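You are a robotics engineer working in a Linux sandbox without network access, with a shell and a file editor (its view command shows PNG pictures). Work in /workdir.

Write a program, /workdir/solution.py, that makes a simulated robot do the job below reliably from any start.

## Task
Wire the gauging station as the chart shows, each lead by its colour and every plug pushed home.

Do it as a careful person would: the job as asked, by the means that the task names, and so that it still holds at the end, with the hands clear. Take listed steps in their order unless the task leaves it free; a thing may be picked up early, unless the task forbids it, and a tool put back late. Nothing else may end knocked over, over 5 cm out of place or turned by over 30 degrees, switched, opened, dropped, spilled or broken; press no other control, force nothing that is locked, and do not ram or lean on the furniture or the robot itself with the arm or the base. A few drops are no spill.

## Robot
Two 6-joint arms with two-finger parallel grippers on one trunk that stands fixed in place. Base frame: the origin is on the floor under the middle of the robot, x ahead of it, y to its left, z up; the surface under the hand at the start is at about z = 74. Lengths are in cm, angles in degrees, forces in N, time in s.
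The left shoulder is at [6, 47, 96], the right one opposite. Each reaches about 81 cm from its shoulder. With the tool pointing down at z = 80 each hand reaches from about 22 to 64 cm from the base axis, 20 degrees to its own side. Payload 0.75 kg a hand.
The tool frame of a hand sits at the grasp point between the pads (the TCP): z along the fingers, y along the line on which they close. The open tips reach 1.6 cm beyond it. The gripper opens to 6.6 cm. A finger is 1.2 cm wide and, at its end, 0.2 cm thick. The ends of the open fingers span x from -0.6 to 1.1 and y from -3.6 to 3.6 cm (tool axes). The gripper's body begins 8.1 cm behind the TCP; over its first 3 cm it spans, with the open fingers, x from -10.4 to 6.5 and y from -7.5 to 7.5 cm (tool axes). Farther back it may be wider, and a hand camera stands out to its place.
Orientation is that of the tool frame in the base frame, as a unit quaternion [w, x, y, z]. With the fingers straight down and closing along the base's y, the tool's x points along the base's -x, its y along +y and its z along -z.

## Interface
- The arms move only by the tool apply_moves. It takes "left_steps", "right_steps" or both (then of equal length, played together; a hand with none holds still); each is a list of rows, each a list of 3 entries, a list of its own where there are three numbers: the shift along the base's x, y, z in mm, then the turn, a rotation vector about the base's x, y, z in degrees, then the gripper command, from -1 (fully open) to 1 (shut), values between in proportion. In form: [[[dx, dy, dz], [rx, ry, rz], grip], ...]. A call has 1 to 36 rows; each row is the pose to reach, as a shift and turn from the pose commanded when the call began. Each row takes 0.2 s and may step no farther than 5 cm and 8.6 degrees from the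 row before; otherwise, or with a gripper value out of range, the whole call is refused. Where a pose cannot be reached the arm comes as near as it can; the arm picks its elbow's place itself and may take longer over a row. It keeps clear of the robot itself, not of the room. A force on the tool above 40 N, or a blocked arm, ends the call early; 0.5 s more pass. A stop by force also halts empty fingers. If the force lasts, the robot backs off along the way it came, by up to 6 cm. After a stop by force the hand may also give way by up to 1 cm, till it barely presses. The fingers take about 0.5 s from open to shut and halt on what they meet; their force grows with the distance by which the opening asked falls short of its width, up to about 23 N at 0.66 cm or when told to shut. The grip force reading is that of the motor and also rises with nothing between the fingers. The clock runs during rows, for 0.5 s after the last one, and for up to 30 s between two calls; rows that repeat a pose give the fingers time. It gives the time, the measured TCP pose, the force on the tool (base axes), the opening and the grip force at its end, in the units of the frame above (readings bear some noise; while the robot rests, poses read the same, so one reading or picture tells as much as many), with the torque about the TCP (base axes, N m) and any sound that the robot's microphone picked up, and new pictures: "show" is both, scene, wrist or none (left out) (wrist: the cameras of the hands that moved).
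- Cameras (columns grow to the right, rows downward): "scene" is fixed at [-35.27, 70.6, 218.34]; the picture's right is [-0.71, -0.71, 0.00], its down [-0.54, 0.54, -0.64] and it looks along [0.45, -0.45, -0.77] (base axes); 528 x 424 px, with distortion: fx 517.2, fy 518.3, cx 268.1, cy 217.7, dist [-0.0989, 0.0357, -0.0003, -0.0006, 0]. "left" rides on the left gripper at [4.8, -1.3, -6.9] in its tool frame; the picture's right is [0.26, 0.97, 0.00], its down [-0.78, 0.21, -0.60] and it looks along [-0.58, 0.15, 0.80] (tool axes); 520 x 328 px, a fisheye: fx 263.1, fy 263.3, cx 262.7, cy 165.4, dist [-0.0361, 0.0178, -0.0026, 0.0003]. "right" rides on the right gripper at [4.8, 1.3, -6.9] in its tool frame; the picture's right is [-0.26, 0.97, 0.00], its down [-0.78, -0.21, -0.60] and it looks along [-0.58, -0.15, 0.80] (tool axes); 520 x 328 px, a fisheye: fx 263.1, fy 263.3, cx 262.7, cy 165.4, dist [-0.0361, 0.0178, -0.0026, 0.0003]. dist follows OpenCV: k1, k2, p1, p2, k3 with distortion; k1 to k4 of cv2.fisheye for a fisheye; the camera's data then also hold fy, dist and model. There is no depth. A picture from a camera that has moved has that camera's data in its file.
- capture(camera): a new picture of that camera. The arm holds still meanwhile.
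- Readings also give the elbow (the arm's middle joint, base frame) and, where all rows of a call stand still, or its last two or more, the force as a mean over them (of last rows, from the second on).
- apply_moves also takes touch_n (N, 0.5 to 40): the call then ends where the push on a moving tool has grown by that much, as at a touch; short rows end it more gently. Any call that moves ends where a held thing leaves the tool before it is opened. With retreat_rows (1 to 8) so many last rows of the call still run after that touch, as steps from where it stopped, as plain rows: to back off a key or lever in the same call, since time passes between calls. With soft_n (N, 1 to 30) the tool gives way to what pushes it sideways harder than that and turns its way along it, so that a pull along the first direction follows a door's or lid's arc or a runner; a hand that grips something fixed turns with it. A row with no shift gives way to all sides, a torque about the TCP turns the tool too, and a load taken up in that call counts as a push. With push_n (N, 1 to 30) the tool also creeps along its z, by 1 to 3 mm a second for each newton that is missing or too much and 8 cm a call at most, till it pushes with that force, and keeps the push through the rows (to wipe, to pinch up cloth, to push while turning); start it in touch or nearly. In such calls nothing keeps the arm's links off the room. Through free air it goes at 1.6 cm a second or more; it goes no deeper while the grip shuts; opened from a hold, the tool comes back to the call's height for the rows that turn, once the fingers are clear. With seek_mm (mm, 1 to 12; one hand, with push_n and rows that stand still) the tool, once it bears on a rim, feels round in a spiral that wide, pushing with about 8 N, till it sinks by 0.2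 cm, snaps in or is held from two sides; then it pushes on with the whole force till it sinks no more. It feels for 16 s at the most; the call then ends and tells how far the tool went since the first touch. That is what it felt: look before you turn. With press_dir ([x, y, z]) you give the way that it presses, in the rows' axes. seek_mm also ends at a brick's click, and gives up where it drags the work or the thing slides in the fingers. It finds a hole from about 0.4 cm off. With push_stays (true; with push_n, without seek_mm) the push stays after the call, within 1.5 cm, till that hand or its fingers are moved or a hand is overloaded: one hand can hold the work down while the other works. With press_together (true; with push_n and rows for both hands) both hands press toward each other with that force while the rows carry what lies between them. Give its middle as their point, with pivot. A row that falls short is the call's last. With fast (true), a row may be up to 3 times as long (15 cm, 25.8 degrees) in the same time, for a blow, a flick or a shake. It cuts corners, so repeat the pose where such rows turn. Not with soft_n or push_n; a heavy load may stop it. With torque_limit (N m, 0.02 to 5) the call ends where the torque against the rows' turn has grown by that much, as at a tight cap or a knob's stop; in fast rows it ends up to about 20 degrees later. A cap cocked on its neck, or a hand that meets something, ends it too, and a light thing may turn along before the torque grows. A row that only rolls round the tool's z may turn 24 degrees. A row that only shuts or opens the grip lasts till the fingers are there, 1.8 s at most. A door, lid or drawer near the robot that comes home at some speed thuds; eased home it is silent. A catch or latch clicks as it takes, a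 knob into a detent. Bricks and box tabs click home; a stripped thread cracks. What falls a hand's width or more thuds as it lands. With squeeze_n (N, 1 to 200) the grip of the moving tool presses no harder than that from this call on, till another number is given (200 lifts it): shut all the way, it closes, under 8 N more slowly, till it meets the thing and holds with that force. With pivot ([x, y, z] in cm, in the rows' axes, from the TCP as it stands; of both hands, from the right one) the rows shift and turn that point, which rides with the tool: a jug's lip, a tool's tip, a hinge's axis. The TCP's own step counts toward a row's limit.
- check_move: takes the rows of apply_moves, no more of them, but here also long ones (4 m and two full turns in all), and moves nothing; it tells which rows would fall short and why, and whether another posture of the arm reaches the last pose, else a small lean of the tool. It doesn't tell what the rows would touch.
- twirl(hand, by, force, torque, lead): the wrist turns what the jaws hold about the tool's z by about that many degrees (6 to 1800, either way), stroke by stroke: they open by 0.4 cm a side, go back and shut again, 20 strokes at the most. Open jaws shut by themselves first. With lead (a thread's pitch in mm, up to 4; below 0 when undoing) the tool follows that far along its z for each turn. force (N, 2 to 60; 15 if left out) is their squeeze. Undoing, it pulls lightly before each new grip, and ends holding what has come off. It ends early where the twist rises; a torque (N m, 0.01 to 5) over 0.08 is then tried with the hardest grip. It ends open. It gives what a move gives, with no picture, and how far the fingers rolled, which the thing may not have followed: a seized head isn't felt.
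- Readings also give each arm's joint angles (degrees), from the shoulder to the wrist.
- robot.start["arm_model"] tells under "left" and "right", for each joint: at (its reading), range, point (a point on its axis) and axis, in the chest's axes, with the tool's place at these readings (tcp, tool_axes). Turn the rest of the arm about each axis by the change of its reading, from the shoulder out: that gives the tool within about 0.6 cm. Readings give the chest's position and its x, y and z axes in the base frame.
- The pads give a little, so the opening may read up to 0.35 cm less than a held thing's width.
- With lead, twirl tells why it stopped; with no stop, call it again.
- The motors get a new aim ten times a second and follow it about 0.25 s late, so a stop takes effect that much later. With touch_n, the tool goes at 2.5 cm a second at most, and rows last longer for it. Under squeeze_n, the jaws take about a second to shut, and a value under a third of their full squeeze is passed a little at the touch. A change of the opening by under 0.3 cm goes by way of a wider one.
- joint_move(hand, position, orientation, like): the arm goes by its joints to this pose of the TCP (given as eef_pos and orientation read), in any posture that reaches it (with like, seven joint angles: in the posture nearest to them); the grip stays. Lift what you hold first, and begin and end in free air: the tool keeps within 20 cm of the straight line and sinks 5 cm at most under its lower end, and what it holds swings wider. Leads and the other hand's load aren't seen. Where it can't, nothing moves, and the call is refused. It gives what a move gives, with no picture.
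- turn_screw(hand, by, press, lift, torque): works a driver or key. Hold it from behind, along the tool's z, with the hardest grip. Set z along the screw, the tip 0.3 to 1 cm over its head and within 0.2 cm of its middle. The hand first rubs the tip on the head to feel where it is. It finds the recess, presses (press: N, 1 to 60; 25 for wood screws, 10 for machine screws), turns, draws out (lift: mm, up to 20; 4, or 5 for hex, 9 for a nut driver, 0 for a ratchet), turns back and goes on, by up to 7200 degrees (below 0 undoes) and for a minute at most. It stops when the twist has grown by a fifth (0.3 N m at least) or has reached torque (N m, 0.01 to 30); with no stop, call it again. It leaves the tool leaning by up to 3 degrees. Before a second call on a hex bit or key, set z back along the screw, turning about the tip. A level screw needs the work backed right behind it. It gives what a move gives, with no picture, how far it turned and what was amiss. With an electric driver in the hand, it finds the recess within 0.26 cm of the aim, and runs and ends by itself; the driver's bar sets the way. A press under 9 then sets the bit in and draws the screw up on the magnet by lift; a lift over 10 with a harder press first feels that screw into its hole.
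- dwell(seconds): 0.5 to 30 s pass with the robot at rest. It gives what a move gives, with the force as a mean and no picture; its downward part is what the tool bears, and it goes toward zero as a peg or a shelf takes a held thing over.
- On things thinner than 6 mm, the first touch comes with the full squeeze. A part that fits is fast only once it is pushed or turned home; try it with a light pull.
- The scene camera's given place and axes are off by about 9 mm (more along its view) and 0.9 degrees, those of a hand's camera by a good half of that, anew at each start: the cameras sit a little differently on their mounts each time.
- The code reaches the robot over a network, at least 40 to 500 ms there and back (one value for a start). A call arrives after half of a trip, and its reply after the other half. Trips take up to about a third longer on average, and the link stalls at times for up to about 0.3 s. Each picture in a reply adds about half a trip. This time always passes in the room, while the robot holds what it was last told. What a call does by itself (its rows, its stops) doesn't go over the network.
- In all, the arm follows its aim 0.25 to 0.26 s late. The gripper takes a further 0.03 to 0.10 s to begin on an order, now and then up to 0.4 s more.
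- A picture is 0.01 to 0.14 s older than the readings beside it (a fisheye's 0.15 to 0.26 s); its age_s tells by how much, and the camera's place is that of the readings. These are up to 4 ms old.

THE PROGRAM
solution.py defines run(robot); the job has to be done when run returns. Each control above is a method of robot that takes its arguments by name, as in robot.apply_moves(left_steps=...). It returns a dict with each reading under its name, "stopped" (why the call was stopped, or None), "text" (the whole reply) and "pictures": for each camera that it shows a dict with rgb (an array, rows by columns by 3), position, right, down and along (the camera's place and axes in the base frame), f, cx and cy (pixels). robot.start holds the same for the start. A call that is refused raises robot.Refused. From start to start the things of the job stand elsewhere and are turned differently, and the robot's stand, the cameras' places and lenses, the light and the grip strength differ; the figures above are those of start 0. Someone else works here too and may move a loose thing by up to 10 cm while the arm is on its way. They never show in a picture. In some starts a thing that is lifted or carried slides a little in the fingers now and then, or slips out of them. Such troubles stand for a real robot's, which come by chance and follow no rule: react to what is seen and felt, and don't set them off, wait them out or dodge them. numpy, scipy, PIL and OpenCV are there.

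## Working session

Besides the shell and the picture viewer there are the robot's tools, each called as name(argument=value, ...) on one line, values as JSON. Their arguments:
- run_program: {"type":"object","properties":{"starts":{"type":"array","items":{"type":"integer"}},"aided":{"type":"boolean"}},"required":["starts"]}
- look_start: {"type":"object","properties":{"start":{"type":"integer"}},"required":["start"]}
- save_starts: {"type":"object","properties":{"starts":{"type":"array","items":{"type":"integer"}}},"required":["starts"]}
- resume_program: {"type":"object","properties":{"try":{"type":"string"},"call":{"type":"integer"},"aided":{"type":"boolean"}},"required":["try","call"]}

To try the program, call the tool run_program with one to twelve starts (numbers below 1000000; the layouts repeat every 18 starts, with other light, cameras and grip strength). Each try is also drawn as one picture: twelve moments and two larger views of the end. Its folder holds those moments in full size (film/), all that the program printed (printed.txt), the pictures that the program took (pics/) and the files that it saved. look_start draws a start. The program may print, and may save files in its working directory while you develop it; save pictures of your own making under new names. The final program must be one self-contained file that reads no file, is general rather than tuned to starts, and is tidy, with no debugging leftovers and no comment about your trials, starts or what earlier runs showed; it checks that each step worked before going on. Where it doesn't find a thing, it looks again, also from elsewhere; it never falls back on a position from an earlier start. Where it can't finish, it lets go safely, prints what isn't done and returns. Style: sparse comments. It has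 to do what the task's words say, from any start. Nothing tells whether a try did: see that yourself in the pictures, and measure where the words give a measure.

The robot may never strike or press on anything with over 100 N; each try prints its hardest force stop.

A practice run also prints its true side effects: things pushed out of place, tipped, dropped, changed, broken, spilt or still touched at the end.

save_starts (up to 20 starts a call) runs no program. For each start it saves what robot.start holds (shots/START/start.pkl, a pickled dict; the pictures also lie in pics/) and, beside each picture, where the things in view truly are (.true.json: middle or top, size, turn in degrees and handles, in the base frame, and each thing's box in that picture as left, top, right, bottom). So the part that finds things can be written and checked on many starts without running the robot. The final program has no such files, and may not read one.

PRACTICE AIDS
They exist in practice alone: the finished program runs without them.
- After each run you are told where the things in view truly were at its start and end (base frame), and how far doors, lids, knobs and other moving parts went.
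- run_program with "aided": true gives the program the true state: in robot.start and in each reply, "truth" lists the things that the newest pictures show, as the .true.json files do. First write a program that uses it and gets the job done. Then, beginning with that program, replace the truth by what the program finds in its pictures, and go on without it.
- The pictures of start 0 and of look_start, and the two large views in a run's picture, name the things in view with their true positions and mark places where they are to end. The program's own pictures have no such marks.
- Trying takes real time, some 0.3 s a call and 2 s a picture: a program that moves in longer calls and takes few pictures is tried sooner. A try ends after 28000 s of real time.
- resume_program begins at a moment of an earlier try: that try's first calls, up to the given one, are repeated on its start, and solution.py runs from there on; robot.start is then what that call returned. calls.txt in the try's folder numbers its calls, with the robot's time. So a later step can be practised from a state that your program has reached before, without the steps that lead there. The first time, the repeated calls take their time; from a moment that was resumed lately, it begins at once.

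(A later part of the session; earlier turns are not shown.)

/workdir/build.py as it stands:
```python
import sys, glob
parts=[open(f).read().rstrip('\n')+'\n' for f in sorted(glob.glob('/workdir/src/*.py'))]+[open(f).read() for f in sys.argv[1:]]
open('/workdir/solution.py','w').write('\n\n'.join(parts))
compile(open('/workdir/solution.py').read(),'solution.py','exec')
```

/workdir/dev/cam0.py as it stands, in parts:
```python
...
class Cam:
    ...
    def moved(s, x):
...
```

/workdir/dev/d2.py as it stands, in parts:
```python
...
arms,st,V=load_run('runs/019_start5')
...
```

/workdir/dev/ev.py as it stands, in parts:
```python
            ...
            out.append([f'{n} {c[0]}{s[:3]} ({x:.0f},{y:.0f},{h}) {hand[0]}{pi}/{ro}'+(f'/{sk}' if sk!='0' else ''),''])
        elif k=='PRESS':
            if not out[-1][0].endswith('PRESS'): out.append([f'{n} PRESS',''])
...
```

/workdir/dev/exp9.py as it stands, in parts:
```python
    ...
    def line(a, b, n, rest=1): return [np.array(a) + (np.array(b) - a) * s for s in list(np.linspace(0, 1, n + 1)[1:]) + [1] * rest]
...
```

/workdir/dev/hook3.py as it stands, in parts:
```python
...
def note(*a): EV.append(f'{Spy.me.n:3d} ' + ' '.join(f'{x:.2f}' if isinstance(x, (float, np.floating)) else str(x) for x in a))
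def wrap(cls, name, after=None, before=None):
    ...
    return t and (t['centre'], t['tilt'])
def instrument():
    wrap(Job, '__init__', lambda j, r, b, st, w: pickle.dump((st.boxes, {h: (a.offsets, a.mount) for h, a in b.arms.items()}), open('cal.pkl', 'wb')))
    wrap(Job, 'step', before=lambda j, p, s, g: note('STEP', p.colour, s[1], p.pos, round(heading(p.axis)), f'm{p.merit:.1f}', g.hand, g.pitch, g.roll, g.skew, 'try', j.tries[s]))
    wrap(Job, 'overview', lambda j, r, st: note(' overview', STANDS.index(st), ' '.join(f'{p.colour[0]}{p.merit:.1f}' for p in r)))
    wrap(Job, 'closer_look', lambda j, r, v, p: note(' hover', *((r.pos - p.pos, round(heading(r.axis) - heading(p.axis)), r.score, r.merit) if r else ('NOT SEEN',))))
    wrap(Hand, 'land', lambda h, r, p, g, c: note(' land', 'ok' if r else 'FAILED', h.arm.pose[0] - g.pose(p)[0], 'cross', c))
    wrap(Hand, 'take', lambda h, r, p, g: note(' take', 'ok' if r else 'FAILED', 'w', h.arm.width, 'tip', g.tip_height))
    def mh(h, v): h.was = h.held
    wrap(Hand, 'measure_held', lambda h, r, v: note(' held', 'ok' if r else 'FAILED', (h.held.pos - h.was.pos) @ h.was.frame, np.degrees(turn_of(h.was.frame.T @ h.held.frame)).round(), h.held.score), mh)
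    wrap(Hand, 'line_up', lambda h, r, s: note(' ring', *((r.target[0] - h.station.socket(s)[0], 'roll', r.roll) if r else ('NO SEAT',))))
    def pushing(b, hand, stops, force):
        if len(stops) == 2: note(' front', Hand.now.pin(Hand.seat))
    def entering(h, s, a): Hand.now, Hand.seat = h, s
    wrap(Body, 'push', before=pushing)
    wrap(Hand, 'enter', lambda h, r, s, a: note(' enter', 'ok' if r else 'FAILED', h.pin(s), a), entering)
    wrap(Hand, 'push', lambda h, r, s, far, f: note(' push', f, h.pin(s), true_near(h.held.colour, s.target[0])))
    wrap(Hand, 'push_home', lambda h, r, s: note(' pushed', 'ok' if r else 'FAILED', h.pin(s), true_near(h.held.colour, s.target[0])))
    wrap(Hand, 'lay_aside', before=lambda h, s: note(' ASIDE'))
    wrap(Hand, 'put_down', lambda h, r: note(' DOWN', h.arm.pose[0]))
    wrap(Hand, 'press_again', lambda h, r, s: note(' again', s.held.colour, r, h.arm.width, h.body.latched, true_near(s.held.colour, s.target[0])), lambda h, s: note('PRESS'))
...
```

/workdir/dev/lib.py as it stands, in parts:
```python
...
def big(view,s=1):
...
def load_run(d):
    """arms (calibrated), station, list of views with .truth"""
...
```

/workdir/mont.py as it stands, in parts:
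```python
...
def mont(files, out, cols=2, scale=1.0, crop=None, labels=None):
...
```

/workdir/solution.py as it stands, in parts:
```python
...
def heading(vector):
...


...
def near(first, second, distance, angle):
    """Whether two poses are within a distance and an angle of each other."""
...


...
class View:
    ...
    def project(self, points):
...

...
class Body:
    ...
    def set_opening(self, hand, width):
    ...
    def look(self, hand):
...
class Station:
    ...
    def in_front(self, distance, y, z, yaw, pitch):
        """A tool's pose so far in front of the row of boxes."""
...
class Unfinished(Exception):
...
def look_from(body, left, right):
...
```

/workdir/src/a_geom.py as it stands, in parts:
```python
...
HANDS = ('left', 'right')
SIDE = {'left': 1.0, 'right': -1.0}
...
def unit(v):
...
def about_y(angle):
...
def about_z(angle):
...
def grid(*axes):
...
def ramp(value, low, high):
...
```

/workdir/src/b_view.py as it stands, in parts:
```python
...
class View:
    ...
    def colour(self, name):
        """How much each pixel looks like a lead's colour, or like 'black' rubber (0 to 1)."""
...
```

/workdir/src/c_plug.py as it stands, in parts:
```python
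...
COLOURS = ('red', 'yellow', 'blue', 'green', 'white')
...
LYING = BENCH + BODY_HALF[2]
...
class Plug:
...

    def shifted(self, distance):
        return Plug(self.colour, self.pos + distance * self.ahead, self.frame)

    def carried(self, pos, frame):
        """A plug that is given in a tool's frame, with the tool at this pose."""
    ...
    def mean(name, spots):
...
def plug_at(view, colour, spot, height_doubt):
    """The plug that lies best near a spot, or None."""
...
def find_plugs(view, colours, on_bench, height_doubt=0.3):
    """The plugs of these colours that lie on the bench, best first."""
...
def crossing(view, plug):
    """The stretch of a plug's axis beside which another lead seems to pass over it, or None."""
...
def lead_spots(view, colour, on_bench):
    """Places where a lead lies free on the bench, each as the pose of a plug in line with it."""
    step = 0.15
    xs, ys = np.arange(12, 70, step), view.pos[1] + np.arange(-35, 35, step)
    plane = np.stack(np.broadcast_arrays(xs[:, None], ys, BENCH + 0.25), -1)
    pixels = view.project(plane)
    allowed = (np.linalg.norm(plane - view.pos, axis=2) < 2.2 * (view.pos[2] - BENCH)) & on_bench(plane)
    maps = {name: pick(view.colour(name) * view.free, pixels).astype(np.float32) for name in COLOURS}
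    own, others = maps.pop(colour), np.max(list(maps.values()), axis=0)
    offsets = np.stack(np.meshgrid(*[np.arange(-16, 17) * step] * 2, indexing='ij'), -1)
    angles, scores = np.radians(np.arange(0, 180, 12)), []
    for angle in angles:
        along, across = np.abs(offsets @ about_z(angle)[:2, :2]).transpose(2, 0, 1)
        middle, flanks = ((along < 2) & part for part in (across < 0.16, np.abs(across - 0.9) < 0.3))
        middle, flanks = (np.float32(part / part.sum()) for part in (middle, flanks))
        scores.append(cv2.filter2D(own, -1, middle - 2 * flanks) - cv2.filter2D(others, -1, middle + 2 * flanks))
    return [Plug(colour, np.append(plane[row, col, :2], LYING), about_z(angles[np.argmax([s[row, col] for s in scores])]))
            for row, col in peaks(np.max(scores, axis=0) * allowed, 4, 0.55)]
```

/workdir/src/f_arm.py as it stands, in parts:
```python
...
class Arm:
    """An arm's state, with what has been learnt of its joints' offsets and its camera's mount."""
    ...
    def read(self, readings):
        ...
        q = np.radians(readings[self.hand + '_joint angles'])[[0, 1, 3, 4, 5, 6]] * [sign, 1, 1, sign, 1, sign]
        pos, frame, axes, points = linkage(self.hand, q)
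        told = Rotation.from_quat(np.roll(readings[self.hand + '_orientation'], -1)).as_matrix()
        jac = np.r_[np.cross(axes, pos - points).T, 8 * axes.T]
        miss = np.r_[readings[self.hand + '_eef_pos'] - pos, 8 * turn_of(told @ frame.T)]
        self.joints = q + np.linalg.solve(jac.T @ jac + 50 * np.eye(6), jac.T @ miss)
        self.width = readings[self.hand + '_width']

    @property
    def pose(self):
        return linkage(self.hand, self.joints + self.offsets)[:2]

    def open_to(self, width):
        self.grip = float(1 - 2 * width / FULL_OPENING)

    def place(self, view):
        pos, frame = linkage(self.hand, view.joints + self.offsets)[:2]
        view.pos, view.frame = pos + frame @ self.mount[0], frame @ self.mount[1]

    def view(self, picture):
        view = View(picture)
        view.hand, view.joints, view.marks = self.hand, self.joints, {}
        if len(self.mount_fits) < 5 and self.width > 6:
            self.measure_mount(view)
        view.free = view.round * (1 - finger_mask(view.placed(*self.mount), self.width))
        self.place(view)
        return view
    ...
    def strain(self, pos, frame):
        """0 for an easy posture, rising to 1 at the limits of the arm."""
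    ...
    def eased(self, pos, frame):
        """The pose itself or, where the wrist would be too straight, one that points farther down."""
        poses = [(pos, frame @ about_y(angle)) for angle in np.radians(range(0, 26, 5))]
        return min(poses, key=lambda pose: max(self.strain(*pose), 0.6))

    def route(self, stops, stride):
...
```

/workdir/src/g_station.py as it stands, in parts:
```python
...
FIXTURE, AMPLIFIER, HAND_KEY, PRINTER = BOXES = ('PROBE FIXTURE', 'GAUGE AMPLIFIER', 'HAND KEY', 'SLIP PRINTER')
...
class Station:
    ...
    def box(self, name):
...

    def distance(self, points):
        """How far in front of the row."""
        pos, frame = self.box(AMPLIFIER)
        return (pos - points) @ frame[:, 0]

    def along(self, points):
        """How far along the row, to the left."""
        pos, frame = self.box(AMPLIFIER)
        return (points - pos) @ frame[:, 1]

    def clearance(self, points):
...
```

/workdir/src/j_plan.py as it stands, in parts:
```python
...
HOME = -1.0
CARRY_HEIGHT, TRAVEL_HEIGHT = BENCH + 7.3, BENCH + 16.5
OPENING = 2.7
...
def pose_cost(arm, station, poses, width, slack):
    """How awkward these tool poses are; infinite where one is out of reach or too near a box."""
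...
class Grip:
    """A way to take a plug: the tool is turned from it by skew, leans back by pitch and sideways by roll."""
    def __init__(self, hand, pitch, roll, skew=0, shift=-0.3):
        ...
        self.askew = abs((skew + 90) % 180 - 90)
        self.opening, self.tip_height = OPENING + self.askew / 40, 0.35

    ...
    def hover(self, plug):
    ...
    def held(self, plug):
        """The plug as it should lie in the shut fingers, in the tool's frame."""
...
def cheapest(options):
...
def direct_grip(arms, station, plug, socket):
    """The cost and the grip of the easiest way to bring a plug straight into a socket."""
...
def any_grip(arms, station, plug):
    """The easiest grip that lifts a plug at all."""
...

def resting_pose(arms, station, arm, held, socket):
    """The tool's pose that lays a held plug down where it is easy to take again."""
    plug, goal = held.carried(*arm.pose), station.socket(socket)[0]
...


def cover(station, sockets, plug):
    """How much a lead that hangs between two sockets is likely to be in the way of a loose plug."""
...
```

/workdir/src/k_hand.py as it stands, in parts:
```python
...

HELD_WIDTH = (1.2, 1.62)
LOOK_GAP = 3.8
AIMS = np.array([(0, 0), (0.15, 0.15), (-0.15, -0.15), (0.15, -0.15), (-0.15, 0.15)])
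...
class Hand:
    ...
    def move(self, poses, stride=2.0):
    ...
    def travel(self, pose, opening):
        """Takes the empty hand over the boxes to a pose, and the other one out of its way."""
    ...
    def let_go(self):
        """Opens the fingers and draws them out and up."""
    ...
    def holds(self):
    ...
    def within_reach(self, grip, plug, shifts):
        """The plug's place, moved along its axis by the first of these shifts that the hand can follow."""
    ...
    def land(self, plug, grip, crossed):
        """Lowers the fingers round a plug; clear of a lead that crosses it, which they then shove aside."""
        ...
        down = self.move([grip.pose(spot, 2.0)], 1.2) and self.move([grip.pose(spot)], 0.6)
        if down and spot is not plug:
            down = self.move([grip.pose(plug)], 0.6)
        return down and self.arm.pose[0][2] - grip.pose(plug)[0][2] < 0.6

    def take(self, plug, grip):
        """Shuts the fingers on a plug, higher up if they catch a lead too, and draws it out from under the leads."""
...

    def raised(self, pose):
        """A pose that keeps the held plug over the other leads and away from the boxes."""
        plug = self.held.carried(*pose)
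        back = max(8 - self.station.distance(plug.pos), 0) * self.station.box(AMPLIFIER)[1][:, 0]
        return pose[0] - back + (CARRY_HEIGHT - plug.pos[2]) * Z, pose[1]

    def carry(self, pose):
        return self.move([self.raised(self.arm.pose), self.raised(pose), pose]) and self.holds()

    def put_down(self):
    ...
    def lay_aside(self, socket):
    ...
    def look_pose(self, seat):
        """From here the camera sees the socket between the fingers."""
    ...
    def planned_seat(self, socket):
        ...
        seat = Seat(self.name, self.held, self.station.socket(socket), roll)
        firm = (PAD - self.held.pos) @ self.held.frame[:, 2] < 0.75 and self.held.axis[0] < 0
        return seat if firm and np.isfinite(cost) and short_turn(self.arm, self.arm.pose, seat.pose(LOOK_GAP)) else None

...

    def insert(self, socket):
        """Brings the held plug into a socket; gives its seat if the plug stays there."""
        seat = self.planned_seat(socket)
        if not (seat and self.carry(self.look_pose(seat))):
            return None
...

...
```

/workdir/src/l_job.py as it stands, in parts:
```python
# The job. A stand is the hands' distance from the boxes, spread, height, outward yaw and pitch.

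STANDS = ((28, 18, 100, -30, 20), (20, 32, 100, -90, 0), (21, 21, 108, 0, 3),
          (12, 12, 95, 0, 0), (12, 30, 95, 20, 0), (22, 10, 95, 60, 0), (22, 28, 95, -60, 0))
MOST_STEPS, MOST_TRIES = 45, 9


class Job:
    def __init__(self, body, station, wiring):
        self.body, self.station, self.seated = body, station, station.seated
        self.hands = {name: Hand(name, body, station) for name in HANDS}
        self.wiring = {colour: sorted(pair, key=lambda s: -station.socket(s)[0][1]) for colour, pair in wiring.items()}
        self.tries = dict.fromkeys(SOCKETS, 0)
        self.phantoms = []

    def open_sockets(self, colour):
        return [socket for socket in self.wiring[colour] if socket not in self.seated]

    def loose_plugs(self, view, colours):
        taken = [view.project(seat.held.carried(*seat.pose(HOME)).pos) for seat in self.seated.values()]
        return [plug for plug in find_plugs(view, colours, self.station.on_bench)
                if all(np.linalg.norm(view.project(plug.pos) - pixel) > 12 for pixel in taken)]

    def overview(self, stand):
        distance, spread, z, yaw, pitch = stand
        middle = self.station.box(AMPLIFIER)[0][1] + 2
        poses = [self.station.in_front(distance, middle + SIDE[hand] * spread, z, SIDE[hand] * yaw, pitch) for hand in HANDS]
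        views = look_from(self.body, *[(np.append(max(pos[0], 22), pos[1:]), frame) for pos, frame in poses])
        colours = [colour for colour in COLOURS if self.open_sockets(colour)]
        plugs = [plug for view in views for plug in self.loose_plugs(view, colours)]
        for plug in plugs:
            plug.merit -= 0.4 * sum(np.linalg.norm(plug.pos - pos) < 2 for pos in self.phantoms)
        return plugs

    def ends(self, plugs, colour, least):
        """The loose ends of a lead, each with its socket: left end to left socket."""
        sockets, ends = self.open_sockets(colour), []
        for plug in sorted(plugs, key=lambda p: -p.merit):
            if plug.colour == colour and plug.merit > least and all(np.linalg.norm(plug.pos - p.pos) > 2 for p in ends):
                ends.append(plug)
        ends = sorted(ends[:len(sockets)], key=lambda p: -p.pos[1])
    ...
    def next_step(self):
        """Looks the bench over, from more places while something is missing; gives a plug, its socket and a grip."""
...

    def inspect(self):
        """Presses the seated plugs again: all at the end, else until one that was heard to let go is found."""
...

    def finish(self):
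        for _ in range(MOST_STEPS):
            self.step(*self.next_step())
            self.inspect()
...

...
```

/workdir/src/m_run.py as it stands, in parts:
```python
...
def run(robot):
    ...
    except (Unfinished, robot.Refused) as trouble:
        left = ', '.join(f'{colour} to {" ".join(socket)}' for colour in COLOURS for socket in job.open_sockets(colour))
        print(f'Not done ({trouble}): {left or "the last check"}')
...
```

```bash
cd /workdir && cp -r src src_019b && python3 - <<'E'
import re
def sub(f,a,b):
    s=open(f).read(); assert s.count(a)==1,(f,a,s.count(a)); open(f,'w').write(s.replace(a,b))
# station places
sub('src/g_station.py','''    def distance(self, points):
        """How far in front of the row."""
        pos, frame = self.box(AMPLIFIER)
        return (pos - points) @ frame[:, 0]

    def along(self, points):
        """How far along the row, to the left."""
        pos, frame = self.box(AMPLIFIER)
        return (points - pos) @ frame[:, 1]
''','''    @property
    def bench_axes(self):
        """Away from the row of boxes, and along it to the left."""
        return (self.box(AMPLIFIER)[1] * [-1, 1, 1]).T[:2]

    def place(self, points):
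        return (points - self.box(AMPLIFIER)[0]) @ self.bench_axes.T

    def distance(self, points):
        return self.place(points)[..., 0]
''')
sub('src/f_arm.py','''        """The pose itself or, where the wrist would be too straight, one that points farther down."""
        poses = [(pos, frame @ about_y(angle)) for angle in np.radians(range(0, 26, 5))]
        return min(poses, key=lambda pose: max(self.strain(*pose), 0.6))
''','''        """The pose itself or, where that is awkward, one that points farther down or lies more to this arm's side."""
        for shift in range(0, 13, 3):
            poses = [(pos + shift * SIDE[self.hand] * Y, frame @ about_y(angle)) for angle in np.radians(range(0, 26, 5))]
            pose = min(poses, key=lambda pose: max(self.strain(*pose), 0.6))
            if self.strain(*pose) < 1:
                break
        return pose
''')
s=open('src/j_plan.py').read()
s=s[:s.index('def cover(')].rstrip()+'\n'
s=s.replace("self.opening, self.tip_height = OPENING + self.askew / 40, 0.35","self.opening, self.tip_height = OPENING + self.askew / 40, 0.35 - abs(roll) / 140")
s=s.replace('''def resting_pose(''','''def cord_grip(arms, station, spot):
    """The cost and the grip of the easiest way to pinch a cord that lies on the bench."""
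    grips = [Grip(hand, pitch, roll, behind, 0) for hand in arms for pitch in (5, 20, 35)
             for roll in (-14, 0, 14) for behind in (0, 180)]
    for grip in grips:
        grip.opening, grip.tip_height = 2.0, -0.05 - abs(grip.roll) / 140
    return cheapest((grip.cost(arms[grip.hand], station, spot) + abs(grip.roll) / 14, grip) for grip in grips)


def resting_pose(''')
open('src/j_plan.py','w').write(s)
E
cat > src/j_order.py <<'E'
# Leads and their order. Places are on the station's bench axes; wired lists the leads that are finished.

SLACK = 14.0
LANE = 15.0


def dragged(place, anchor, reach):
    """Where a plug ends up when its lead is drawn to an anchor."""
    return anchor + unit(place - anchor) * min(np.linalg.norm(place - anchor), reach)


class Lead:
    def __init__(self, colour, sockets, station):
        self.colour, self.station = colour, station
        self.goals = {socket: station.place(station.socket(socket)[0])[1] for socket in sockets}
        self.middle, self.half = np.mean(list(self.goals.values())), np.ptp(list(self.goals.values())) / 2
        self.tries, self.tugs, self.ends = dict.fromkeys(sockets, 0), 0, {}

    @property
    def open(self):
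        return sorted(set(self.goals) - set(self.station.seated), key=self.goals.get)

    def outward(self, socket):
        return np.sign(self.goals[socket] - self.middle)

    def assign(self, plugs):
        """Takes the likeliest plugs as the loose ends: the left one for the left socket."""
        ends = []
        for plug in sorted(plugs, key=lambda p: -p.merit):
            if plug.colour == self.colour and all(np.linalg.norm(plug.pos - p.pos) > 2 for p in ends):
                ends.append(plug)
        ends, sockets = sorted(ends[:len(self.open)], key=lambda p: p.pos[1]), self.open
        if len(ends) == 1 and self.station.place(ends[0].shifted(15).pos)[1] > self.middle:
            sockets.reverse()
        self.ends = dict(zip(sockets, ends))

    def cover(self, place):
        """How much this lead, once finished, is in the way of a plug that lies there."""
        angles, offset = np.linspace(0, np.pi, 30), place - [0, self.middle]
        loop = np.c_[3 + 11 * np.sin(angles), self.half * np.cos(angles)]
        return (ramp(-np.linalg.norm(loop - offset, axis=1).min(), -5, -2)
                + 0.4 * (np.linalg.norm(offset / [14, self.half]) < 1)
                + 4 * ramp(-place[0], -8, -5.5) * ramp(-abs(abs(offset[1]) - self.half), -5, -3))

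    def winding(self, place, socket, wired):
        """How likely it is that a plug carried from there to its socket hooks this lead round a finished one."""
        way = self.outward(socket)
        nearest = [way * lead.middle - lead.half for lead in wired]
        return ramp(-place[0], -19, -14) * sum(ramp(way * place[1] - edge, -2, 1)
                                               for edge in nearest if edge > way * self.goals[socket])

    def trouble(self, place, socket, wired):
        carried_back = max(self.outward(socket) * (place[1] - self.goals[socket]), 0)
        return (2 * ramp(-place[0], -5.5, -2.5) + sum(lead.cover(place) for lead in wired)
                + 0.08 * carried_back + 8 * self.winding(place, socket, wired))

    def option(self, socket, wired):
        """The cost of going on with this end, and its detour past the socket that draws the other end clear."""
        place, goal = self.station.place(self.ends[socket].pos), self.goals[socket]
        cost = self.trouble(place, socket, wired) + 0.7 * self.tries[socket]
        if len(self.open) == 1:
            return cost, np.zeros(2)
        other, way, length = next(s for s in self.open if s != socket), self.outward(socket), 2 * self.half + SLACK
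        tail = self.station.place(self.ends[other].pos) if other in self.ends else place - [0, way * length]
        reach = max(length, np.linalg.norm(tail - place)) - 7

        def later(detour):
            end = dragged(dragged(tail, detour + [12, goal], reach), np.array([8, goal]), reach)
            return 0.02 * np.abs(detour).sum() + self.trouble(end, other, wired)

        return cheapest((cost + later(detour), detour) for detour in grid((0, 6, 12), way * np.arange(0, 13, 3)))

    def tug_cost(self, spot, wired):
        """How ill a spot of the cord suits for drawing the troublesome end out to the free bench."""
        place = self.station.place(spot.pos)
        ties = [np.linalg.norm(place - [0, goal]) for socket, goal in self.goals.items() if socket not in self.open]
        gaps = [np.linalg.norm(spot.pos - plug.pos) for plug in self.ends.values()]
        if min(ties, default=np.inf) < 12 or min(gaps, default=np.inf) < 4.5:
            return np.inf
        socket = min(self.open, key=lambda s: abs(self.goals[s] - place[1]))
        return self.trouble(place, socket, wired) + (0.25 * min(gaps) if gaps else -0.25 * sum(ties))

    def tug_shift(self, spot):
        """The way from a spot of the cord toward the free bench, no farther from a seated end than it is."""
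        place = self.station.place(spot.pos)
        goal = np.array([LANE, place[1] + np.copysign(7, self.middle - place[1])])
        for tie in (np.array([4, self.goals[s]]) for s in self.goals if s not in self.open):
            goal = dragged(goal, tie, np.linalg.norm(place - tie))
        return (goal - place) @ self.station.bench_axes


def in_order(leads, wired):
    """A half-done lead first, then the order with the least trouble, nearer leads first; unseen ones last."""
    distance = {lead: min(lead.station.distance(plug.pos) for plug in lead.ends.values()) for lead in leads if lead.ends}

    @functools.lru_cache(None)
    def cost(lead, before):
        return (min(lead.option(socket, [*wired, *before])[0] for socket in lead.ends)
                + 0.25 * sum(distance[other] > distance[lead] for other in before))

    order = min(itertools.permutations(distance), key=lambda o: sum(cost(o[k], frozenset(o[:k])) for k in range(len(o))))
    return sorted([*order, *(lead for lead in leads if not lead.ends)], key=lambda lead: len(lead.open))
E
mv src/j_order.py src/j_sequence.py
cat > dev/e3.py <<'E'
from lib import *
W={'red':[(FIXTURE,'A'),(AMPLIFIER,'2')],'yellow':[(FIXTURE,'B'),(AMPLIFIER,'3')],'blue':[(FIXTURE,'C'),(AMPLIFIER,'1')],'green':[(AMPLIFIER,'KEY'),(HAND_KEY,'KEY')],'white':[(AMPLIFIER,'PRINT'),(PRINTER,'DATA')]}
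S,L=pickle.load(open('runs/019_start0/log.pkl','rb')); arms={h:Arm(h,S) for h in HANDS}
for s,(boxes,P) in pickle.load(open('dev/layouts.pkl','rb')).items():
    st=Station(boxes); plugs=[Plug(c,p,about_z(np.radians(h)),2) for c,p,h in P]
    leads=[Lead(c,W[c],st) for c in COLOURS]
    for l in leads: l.assign(plugs)
    t=time.time(); order=in_order(leads,[]); t=time.time()-t; out=''
    for k,l in enumerate(order):
        o=sorted((l.option(so,order[:k])+(so,) for so in l.ends),key=lambda e:e[0]); c,d,so=o[0]
        g=direct_grip(arms,st,l.ends[so],so)
        out+=f' | {l.colour[0]}{so[1][:2]} {c:.1f}({o[1][0]:.1f}) {d[0]:.0f},{d[1]:.0f} '+(f'{g[1].hand[0]}{g[0]:.1f}' if g[1] else 'NONE')
        for so in l.goals: st.seated[so]=None
    print(s,f'{t:.1f}s',out)
E
OMP_NUM_THREADS=1 python3 dev/e3.py
```

```text
0 0.2s  | gKE 0.2(3.0) 0,-9 r1.5 | rA 0.2(10.2) 0,9 l0.7 | yB 0.3(11.1) 6,6 l1.4 | wDA 0.4(9.5) 12,-9 r1.1 | bC 0.8(1.5) 0,12 l0.5
1 0.2s  | rA 2.1(4.6) 0,9 l2.2 | wDA 0.2(15.6) 0,-9 r1.1 | bC 0.5(11.0) 12,12 l0.9 | yB 1.3(4.3) 0,9 l0.5 | gKE 1.4(15.8) 0,-9 r0.7
2 0.2s  | rA 0.2(2.1) 0,9 l0.8 | yB 2.9(3.1) 0,6 l3.0 | wDA 0.2(22.5) 0,-9 r1.1 | gKE 0.8(1.2) 12,12 r0.5 | bC 1.2(1.3) 6,12 l0.6
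3 0.2s  | y3 1.1(2.4) 0,-12 r2.9 | wDA 1.1(11.3) 0,-9 r1.6 | rA 0.8(1.2) 0,0 l0.6 | gKE 0.4(9.8) 0,-9 r0.7 | bC 0.5(1.6) 0,12 l0.7
4 0.2s  | bC 0.8(1.7) 0,12 l0.6 | yB 0.5(1.1) 0,9 l0.5 | rA 0.7(1.8) 6,0 l0.7 | gKE 0.2(13.6) 0,-9 r0.7 | wDA 0.6(25.5) 0,-12 r1.3
5 0.2s  | gKE 0.2(1.5) 0,-9 r0.7 | wDA 2.3(3.3) 0,-0 r1.6 | yB 1.1(23.9) 0,9 l1.3 | rA 1.8(24.7) 0,12 l0.8 | bC 0.3(1.6) 0,12 l1.2
6 0.2s  | wDA 0.2(2.6) 0,-9 r1.1 | gKE 1.0(4.9) 0,9 r0.5 | rA 0.2(2.3) 0,9 l0.8 | bC 0.9(15.7) 6,12 l0.5 | yB 1.1(19.2) 12,6 l0.5
7 0.2s  | yB 0.2(1.5) 0,9 l2.1 | wDA 0.2(10.7) 0,-9 r1.1 | rA 0.7(1.2) 12,3 l0.5 | gKE 1.2(17.1) 0,-9 r1.0 | bC 1.3(1.9) 6,12 l0.6
8 0.2s  | wDA 0.2(4.4) 0,-9 r1.2 | gKE 1.1(5.1) 6,6 r0.6 | yB 1.6(20.3) 0,9 l1.5 | rA 0.4(17.0) 12,9 l0.6 | bC 0.6(2.0) 6,12 l0.7
9 0.2s  | wDA 0.3(1.9) 0,-9 r1.0 | y3 0.6(1.0) 0,-9 r0.9 | rA 0.8(11.7) 12,6 l1.7 | gKE 0.2(1.7) 0,-9 r1.0 | bC 0.4(1.6) 0,12 l1.9
10 0.2s  | wDA 1.1(3.3) 6,-9 r2.2 | bC 1.0(1.3) 0,12 l0.5 | yB 0.9(2.9) 0,9 l0.6 | rA 1.0(10.3) 12,0 l0.8 | gKE 1.2(6.0) 0,-9 r0.7
11 0.2s  | wDA 0.2(2.5) 0,-9 r1.3 | rA 0.2(10.5) 0,9 l1.1 | gKE 1.0(2.6) 0,9 r0.5 | yB 0.6(15.4) 0,9 l0.5 | bC 0.5(1.8) 6,12 l0.8
12 0.2s  | rA 2.2(5.6) 0,9 l2.9 | y3 1.0(1.0) 0,-3 r1.4 | wDA 0.2(20.6) 0,-9 r1.1 | gKE 0.8(3.9) 0,-9 r0.7 | bC 0.5(1.7) 6,12 l0.6
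13 0.2s  | gKE 0.9(1.4) 0,9 r0.8 | yB 1.0(11.3) 0,12 l0.9 | wDA 0.7(10.8) 12,-3 r1.0 | rA 0.7(10.0) 6,3 l0.6 | bC 0.4(2.0) 6,12 l0.6
14 0.2s  | wDA 2.2(3.2) 0,-9 NONE | yB 0.5(13.2) 0,9 l0.6 | rA 2.6(12.3) 12,0 NONE | gKE 0.6(12.4) 0,-9 r0.8 | bC 0.5(1.6) 0,12 l1.6
15 0.2s  | wDA 0.2(3.8) 0,-9 r1.1 | b1 1.1(1.2) 0,-12 l1.0 | yB 0.5(11.1) 0,9 l0.7 | rA 1.4(11.8) 12,9 l0.8 | gKE 1.5(6.8) 0,-9 r0.7
16 0.2s  | rA 2.1(6.2) 0,9 l2.3 | y3 2.0(5.7) 0,-12 r4.4 | wDA 0.2(9.7) 0,-9 r1.2 | gKE 1.3(7.1) 0,-9 r0.7 | bC 1.1(1.4) 6,12 l0.5
17 0.2s  | wDA 0.2(2.6) 0,-9 r1.1 | yB 0.3(12.7) 0,9 l0.6 | r2 1.1(1.3) 0,-9 r0.7 | gKE 1.1(7.5) 0,-9 r0.7 | bC 0.5(1.6) 6,12 l1.2
```

```bash
cd /workdir && python3 - <<'E'
def sub(f,a,b):
    s=open(f).read(); assert s.count(a)==1,(f,a,s.count(a)); open(f,'w').write(s.replace(a,b))
sub('src/c_plug.py','''    def shifted(self, distance):
        return Plug(self.colour, self.pos + distance * self.ahead, self.frame)
''','''    def moved(self, shift):
        return Plug(self.colour, self.pos + shift, self.frame)

    def shifted(self, distance):
        return self.moved(distance * self.ahead)
''')
sub('src/j_plan.py','''def cord_grip(arms, station, spot):
    """The cost and the grip of the easiest way to pinch a cord that lies on the bench."""
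''','''def cord_grip(arms, station, spots):
    """The cost and the grip of the easiest way to hold a cord on the bench at each of these spots."""
''')
sub('src/j_plan.py','''    return cheapest((grip.cost(arms[grip.hand], station, spot) + abs(grip.roll) / 14, grip) for grip in grips)
''','''    return cheapest((sum(grip.cost(arms[grip.hand], station, spot) for spot in spots), grip) for grip in grips)
''')
f='src/k_hand.py'
sub(f,"HELD_WIDTH = (1.2, 1.62)\n","HELD_WIDTH, CORD_WIDTH = (1.2, 1.62), (0.12, 0.8)\n")
sub(f,'''        if down and spot is not plug:
            down = self.move([grip.pose(plug)], 0.6)
        return down and self.arm.pose[0][2] - grip.pose(plug)[0][2] < 0.6
''','''        if spot is not plug:
            spot = self.within_reach(grip, plug, [0.3 * np.sign((plug.pos - spot.pos) @ plug.axis)])
            down = down and self.move([grip.pose(spot)], 0.6)
        if down and self.arm.pose[0][2] - grip.pose(spot)[0][2] > 0.15:
            down = self.move([grip.pose(spot)], 0.6)
        return down and self.arm.pose[0][2] - grip.pose(spot)[0][2] < 0.6
''')
sub(f,'''    def raised(self, pose):
        """A pose that keeps the held plug over the other leads and away from the boxes."""
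        plug = self.held.carried(*pose)
        back = max(8 - self.station.distance(plug.pos), 0) * self.station.box(AMPLIFIER)[1][:, 0]
        return pose[0] - back + (CARRY_HEIGHT - plug.pos[2]) * Z, pose[1]

    def carry(self, pose):
        return self.move([self.raised(self.arm.pose), self.raised(pose), pose]) and self.holds()
''','''    def tug(self, spot, grip, goal):
        """Pinches a cord, draws it low over the bench and lays it down again."""
        if (self.land(spot, grip, None) and self.body.set_opening(self.name, 0)
                and CORD_WIDTH[0] < self.arm.width < CORD_WIDTH[1]):
            self.move([grip.pose(spot, 2.0), grip.pose(goal, 2.0), grip.pose(goal, 0.6)], 1.2)

    def raised(self, pose):
        """A pose that keeps the held plug over the other leads and away from the boxes."""
        plug = self.held.carried(*pose)
        back = max(8 - self.station.distance(plug.pos), 0) * self.station.bench_axes[0]
        return pose[0] + back + (CARRY_HEIGHT - plug.pos[2]) * Z, pose[1]

    def carry(self, pose, detour=(0, 0)):
        high = self.raised(pose)
        bends = [(high[0] + share * (detour @ self.station.bench_axes), high[1]) for share in (1, 0.7, 0.4)]
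        bend = [bend for bend in bends if np.isfinite(pose_cost(self.arm, self.station, [bend], OPENING, 0))][:1]
        return self.move([self.raised(self.arm.pose), *bend, high, pose]) and self.holds()
''')
sub(f,"self.held.frame[:, 2] < 0.75","self.held.frame[:, 2] < 1.0")
sub(f,"def insert(self, socket):","def insert(self, socket, detour):")
sub(f,"self.carry(self.look_pose(seat))):","self.carry(self.look_pose(seat), detour)):")
sub('src/m_run.py','''f'{colour} to {" ".join(socket)}' for colour in COLOURS for socket in job.open_sockets(colour))''','''f'{lead.colour} to {" ".join(socket)}' for lead in job.leads for socket in lead.open)''')
s=open('src/l_job.py').read()
tail=s[s.index("    def inspect(self):"):].replace("self.step(*self.next_step())","self.advance()")
head='''# The job. A stand is the hands' distance from the boxes, spread, height, outward yaw and pitch.

STANDS = ((28, 18, 100, -30, 20), (20, 32, 100, -90, 0), (21, 21, 108, 0, 3),
          (12, 12, 95, 0, 0), (12, 30, 95, 20, 0), (22, 10, 95, 60, 0), (22, 28, 95, -60, 0))
MOST_STEPS, MOST_TRIES, MOST_TUGS = 60, 12, 9


class Job:
    def __init__(self, body, station, wiring):
        self.body, self.station, self.seated = body, station, station.seated
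        self.hands = {name: Hand(name, body, station) for name in HANDS}
        self.leads = [Lead(colour, sockets, station) for colour, sockets in wiring.items()]
        self.phantoms = []

    @property
    def wired(self):
        return [lead for lead in self.leads if not lead.open]

    def loose(self, view, plugs):
        taken = [view.project(seat.held.carried(*seat.pose(HOME)).pos) for seat in self.seated.values()]
        return [plug for plug in plugs if plug and all(np.linalg.norm(view.project(plug.pos) - pixel) > 12 for pixel in taken)]

    def overview(self, stand, colours):
        distance, spread, z, yaw, pitch = stand
        middle = self.station.box(AMPLIFIER)[0][1] + 2
        poses = [self.station.in_front(distance, middle + SIDE[hand] * spread, z, SIDE[hand] * yaw, pitch) for hand in HANDS]
        views = look_from(self.body, *[(np.append(max(pos[0], 22), pos[1:]), frame) for pos, frame in poses])
        plugs = [plug for view in views for plug in self.loose(view, find_plugs(view, colours, self.station.on_bench))]
        for plug in plugs:
            plug.merit -= 0.4 * sum(np.linalg.norm(plug.pos - pos) < 2 for pos in self.phantoms)
        return views, plugs

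    def closer_look(self, view, plug):
        found = find_plugs(view, [plug.colour], self.station.on_bench)
        for plugs in (found, [plug_at(view, plug.colour, np.append(plug.pos[:2], LYING), 0.3)]):
            seen = [p for p in self.loose(view, plugs) if np.linalg.norm(p.pos - plug.pos) < (12 if p.merit > 2.1 else 2.5)]
            if seen:
                plug = min(seen, key=lambda p: np.linalg.norm(p.pos - plug.pos))
                sight = plug.pos - view.pos
                plug.pos = plug.pos + sight / sight[2] * 0.5 * max(LYING - plug.pos[2], -0.15)
                return plug
        self.phantoms.append(plug.pos)
        return None

    def grip_for(self, plug, socket, direct):
        arms = self.body.arms
        return direct_grip(arms, self.station, plug, socket)[1] if direct else any_grip(arms, self.station, plug)

    def choose(self, lead):
        """The socket to fill next, with a grip for its plug and a detour; None if no end can be taken."""
        options = []
        for socket, plug in lead.ends.items():
            if lead.tugs > 3 or lead.winding(self.station.place(plug.pos), socket, self.wired) < 0.5:
                cost, detour = lead.option(socket, self.wired)
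                options += [(cost - 2 * direct, direct, socket, detour) for direct in (True, False)]
        for _, direct, socket, detour in sorted(options, key=lambda option: option[0]):
            grip = self.grip_for(lead.ends[socket], socket, direct)
            if grip:
                return socket, grip, detour
        return None

    def fetch(self, plug, socket, grip):
        """Picks a plug up, following it if it has moved; gives the hand that went for it."""
        for _ in range(4):
            hand = self.hands[grip.hand]
            hand.travel(grip.hover(plug), grip.opening)
            view = self.body.look(hand.name)
            plug = self.closer_look(view, plug)
            if plug and not np.isfinite(grip.cost(hand.arm, self.station, plug, 1)):
                grip = self.grip_for(plug, socket, True) or self.grip_for(plug, socket, False)
            if not (plug and grip):
                break
            if grip.hand == hand.name and near(hand.arm.pose, grip.hover(plug), 2.0, 15):
                if hand.land(plug, grip, crossing(view, plug)):
                    hand.take(plug, grip)
                break
        return hand

    def step(self, lead, socket, grip, detour):
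        """Takes one plug to its socket or, if the grip does not allow that, to a better place on the bench."""
        tries = lead.tries[socket]
        grip.shift += (0, -0.3, 0.3)[tries % 3]
        grip.opening -= 0.3 * (tries % 2)
        hand = self.fetch(lead.ends[socket], socket, grip)
        lead.tries[socket] += 1
        if hand.holds() and hand.arm.width > 1.56 and tries < 3:
            hand.put_down()
        elif hand.holds():
            seat = hand.insert(socket, detour)
            if seat:
                self.seated[socket] = seat
            elif hand.holds():
                hand.lay_aside(socket)
        hand.let_go()

    def tug(self, lead, views):
        """Draws a lead out to the free bench by its cord; False if no spot of it can be pinched."""
        lead.tugs += 1
        spots = [spot for view in views for spot in lead_spots(view, lead.colour, self.station.on_bench)]
        options = []
        for cost, spot in sorted(((lead.tug_cost(spot, self.wired), spot) for spot in spots), key=lambda entry: entry[0]):
            if cost >= cheapest(options)[0]:
                break
            more, grip = cord_grip(self.body.arms, self.station, [spot, lead.tugged(spot)])
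            options.append((cost + more, (spot, grip)))
        if not cheapest(options)[1]:
            return False
        aim, grip = cheapest(options)[1]
        hand = self.hands[grip.hand]
        hand.travel(grip.hover(aim), grip.opening)
        seen = lead_spots(self.body.look(hand.name), lead.colour, self.station.on_bench)
        gap, spot = cheapest((np.linalg.norm(spot.pos - aim.pos), spot) for spot in seen)
        if gap < 2.5:
            spot.frame = spot.frame @ about_z(np.pi * (spot.axis @ aim.axis < 0))
            if all(np.isfinite(grip.cost(hand.arm, self.station, s, 1)) for s in (spot, lead.tugged(spot))):
                hand.tug(spot, grip, lead.tugged(spot))
        hand.let_go()
        return True

    def work_on(self, lead, views):
        choice = self.choose(lead)
        stuck = not choice or sum(lead.tries[socket] for socket in lead.open) >= 3 * (lead.tugs + 1)
        if stuck and lead.tugs < MOST_TUGS and self.tug(lead, views):
            return True
        if choice:
            self.step(lead, *choice)
        return bool(choice)

    def advance(self):
        """Looks the bench over, from more places while something is missing, and does the next step."""
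        leads = [lead for lead in self.leads if lead.open and max(lead.tries.values()) < MOST_TRIES]
        views, plugs = [], []
        for count, stand in enumerate(STANDS if leads else ()):
            for seen, new in zip((views, plugs), self.overview(stand, [lead.colour for lead in leads])):
                seen += new
            for lead in leads:
                lead.assign([plug for plug in plugs if plug.merit > (1.7 if count < 2 else 1.5)])
            order = in_order(leads, self.wired)
            needed = order[:1] if len(order[0].open) == 1 else order
            if count == 0 and any(len(lead.ends) < len(lead.open) for lead in needed) or count < 3 and not order[0].ends:
                continue
            if any(self.work_on(lead, views) for lead in (order if count > 3 else order[:1])):
                return
        raise Unfinished('no loose plug is left that can be taken')

'''
open('src/l_job.py','w').write(head+tail)
f='src/j_sequence.py'
sub(f,'''    def tug_shift(self, spot):
        """The way from a spot of the cord toward the free bench, no farther from a seated end than it is."""''','''    def tugged(self, spot):
        """A spot of the cord moved toward the free bench, no farther from a seated end than it is."""''')
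sub(f,"return (goal - place) @ self.station.bench_axes","return spot.moved((goal - place) @ self.station.bench_axes)")
f='dev/hook3.py'
sub(f,"before=lambda j, p, s, g: note('STEP', p.colour, s[1], p.pos, round(heading(p.axis)), f'm{p.merit:.1f}', g.hand, g.pitch, g.roll, g.skew, 'try', j.tries[s]))",
"before=stepping)")
sub(f,"def instrument():","""def stepping(j, l, s, g, d):
    p = l.ends[s]; note('STEP', p.colour, s[1], np.append(j.station.place(p.pos), p.pos[2]), round(heading(p.axis)), f'm{p.merit:.1f}', g.hand, g.pitch, g.roll, g.skew, 'try', l.tries[s], 'detour', d)
def instrument():
    wrap(Job, 'tug', lambda j, r, l, v: note(' tugend', r), lambda j, l, v: note('TUG', l.colour, [j.station.place(p.pos).round() for p in l.ends.values()]))
    wrap(Hand, 'tug', lambda h, r, s, g, goal: note(' tugged', h.station.place(s.pos).round(), h.station.place(goal.pos).round(), h.name[0], g.pitch, g.roll, 'w', h.arm.width))""")
sub(f,"lambda j, r, st: note(' overview', STANDS.index(st), ' '.join(f'{p.colour[0]}{p.merit:.1f}' for p in r)))","lambda j, r, st, c: note(' overview', STANDS.index(st), ' '.join(f'{p.colour[0]}{p.merit:.1f}' for p in r[1])))")
f='dev/ev.py'
sub(f,"        elif k=='PRESS':","""        elif k=='TUG': out.append([f'{n} TUG '+re.sub(r'array|[\\[\\]. ]','',r),''])
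        elif k=='tugend': add='' if r=='True' else ' NOSPOT'
        elif k=='PRESS':""")
E
python3 build.py dev/hook3.py && python3 -m pyflakes solution.py 2>/dev/null | head
cat > dev/e4.py <<'E'
"""draws lead_spots on views"""
from lib import *
ims=[]
for a in sys.argv[1:]:
    d,cs=a.split(':'); arms,st,V=load_run('runs/'+d)
    for c in map(int,cs.split(',')):
        v=next(v for v in V if v.call>=c); im=big(v,1); t=time.time()
        for col,bgr in zip(COLOURS,[(0,0,255),(0,255,255),(255,0,0),(0,160,0),(255,0,255)]):
            for s in lead_spots(v,col,st.on_bench):
                side=np.cross(Z,s.axis); p=v.project(s.pos-0.5*Z+np.outer([-1,1],side)*0.8).round().astype(int)
                cv2.line(im,tuple(p[0]),tuple(p[1]),bgr,1)
        print(v.call,time.time()-t); ims.append(im[::-1,::-1].copy())
mont(ims,'v/a.png',3,1.0)
E
grep -n "overview\|hover" runs/019_start13/events.txt | cut -c1-40 | awk '{print $2 substr($3,1,1)}' | tr '\n' ' '
```

```text
18o 20h 39o 41h 60o 62h 81o 83h 91o 93h overview0 hover[ overview0 hover[ overview0 hover[ overview0 overview1 overview2 hover[ overview0 overview1 hover[ overview0 overview1 hover[ overview0 overview1 hover[ hover[ overview0 overview1 overview2 overview3 overview4 overview5 overview6 
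```

```bash
cd /workdir && grep "overview\|hover" runs/019_start13/events.txt | cut -c1-16 | tr '\n' ' '; OMP_NUM_THREADS=1 python3 dev/e4.py 019_start13:15,17,18,20,$(grep "overview" runs/019_start13/events.txt | tail -7 | head -1 | awk '{print $1-1","$1}')
```

```text
 18  overview 0   20  hover [-0.1  39  overview 0   41  hover [-0.2  60  overview 0   62  hover [-0.3  81  overview 0   83  hover [-0.3  91  overview 0   93  hover [-0.3 112  overview 0  114  hover [-0.3 133  overview 0  135  hover [-0.3 154  overview 0  156  hover [-0.2 175  overview 0  178  overview 1  181  overview 2  183  hover [-0.2 202  overview 0  205  overview 1  207  hover [ 0.0 216  overview 0  219  overview 1  222  hover [-0.3 231  overview 0  234  overview 1  236  hover [-0.0 238  hover [-0.2 246  overview 0  249  overview 1  252  overview 2  255  overview 3  258  overview 4  261  overview 5  264  overview 6  15 1.1002349853515625
17 1.1067852973937988
18 1.1299574375152588
20 1.1099903583526611
245 1.1236984729766846
246 1.130934476852417
```

View /workdir/v/a.png

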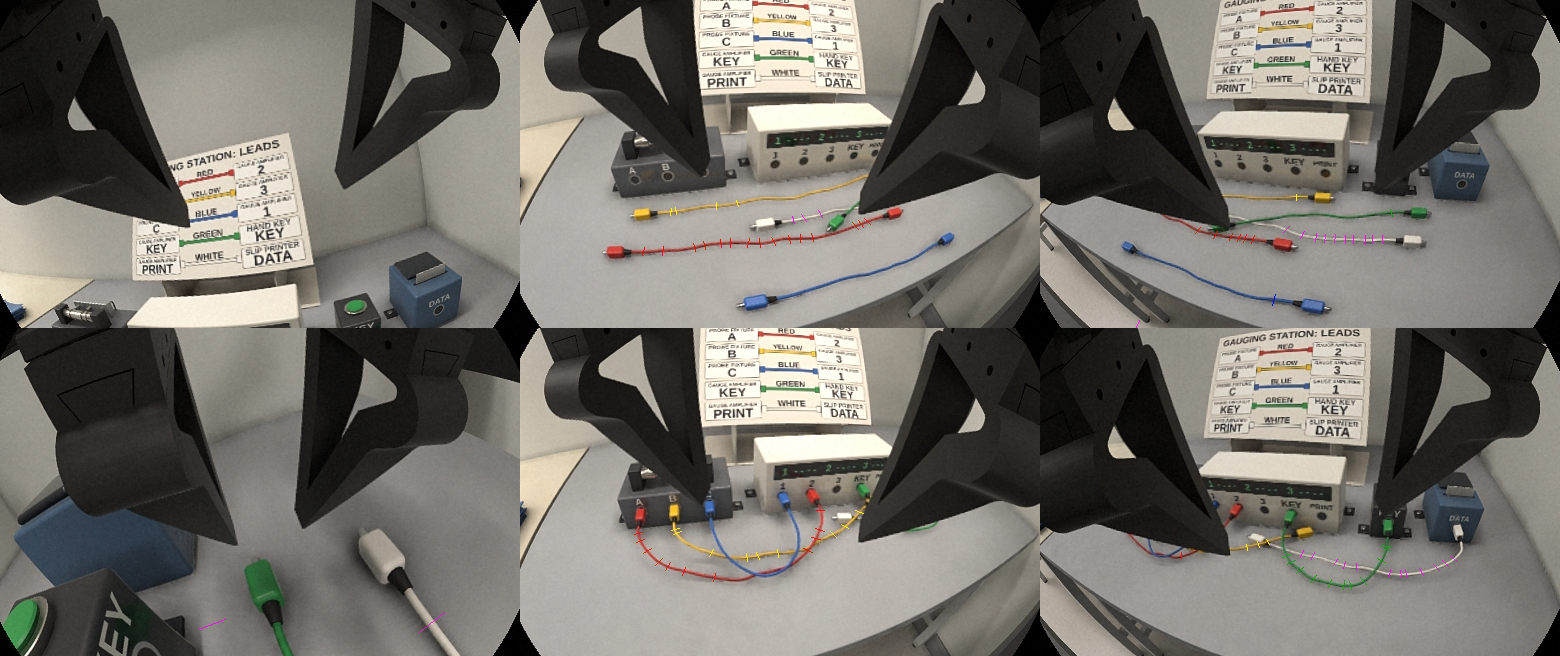

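```bash
cd /workdir && sed -i "s/peaks(np.max(scores, axis=0) \* allowed, 4, 0.55)\]/peaks(np.max(scores, axis=0) * allowed, 4, 0.6 if colour == 'white' else 0.25)]/" src/c_plug.py && OMP_NUM_THREADS=1 python3 dev/e4.py 019_start13:17,18,245 019_start5:17,18,41 >/dev/null
```

```text
(no output)
```

View /workdir/v/a.png

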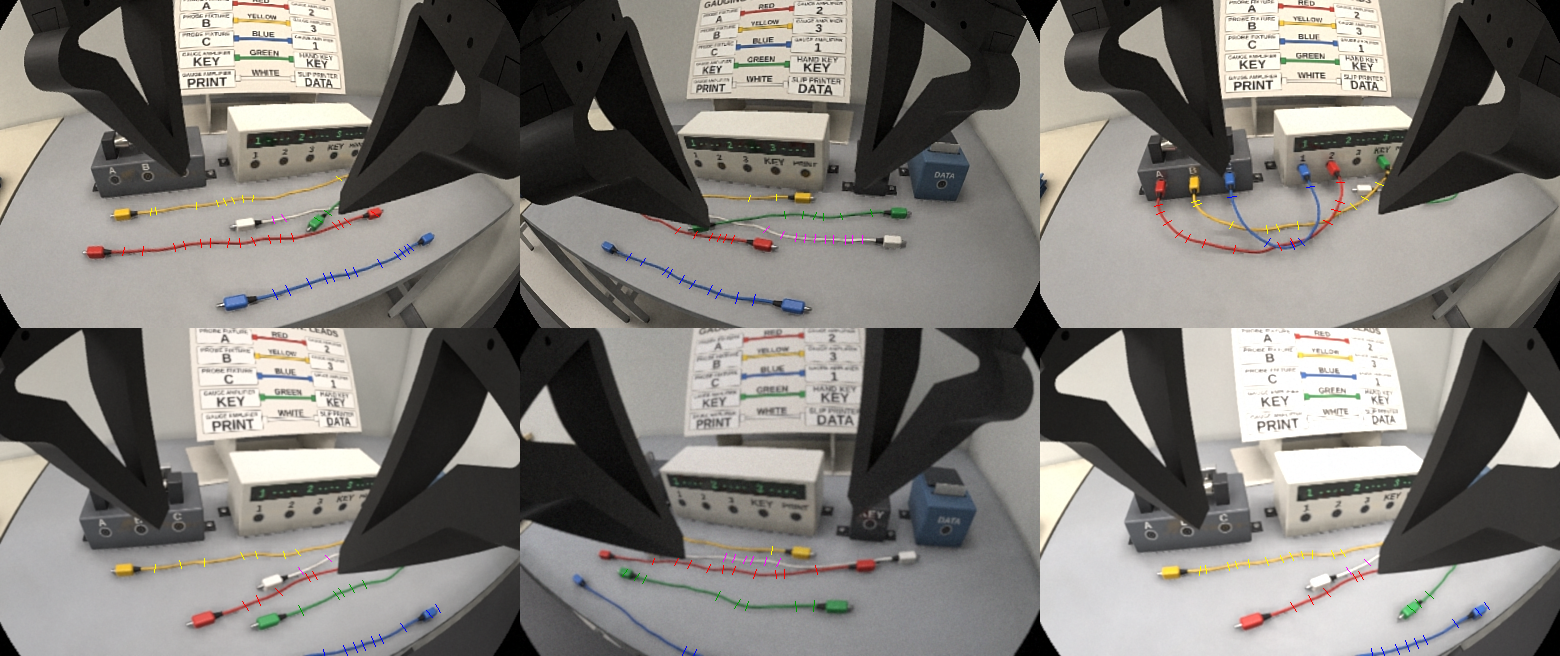

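```bash
cd /workdir && sed -i "s/0.6 if colour == 'white' else 0.25)\]/0.6 if colour == 'white' else 0.3)]/" src/c_plug.py && python3 build.py dev/hook3.py
```

```text
(no output)
```

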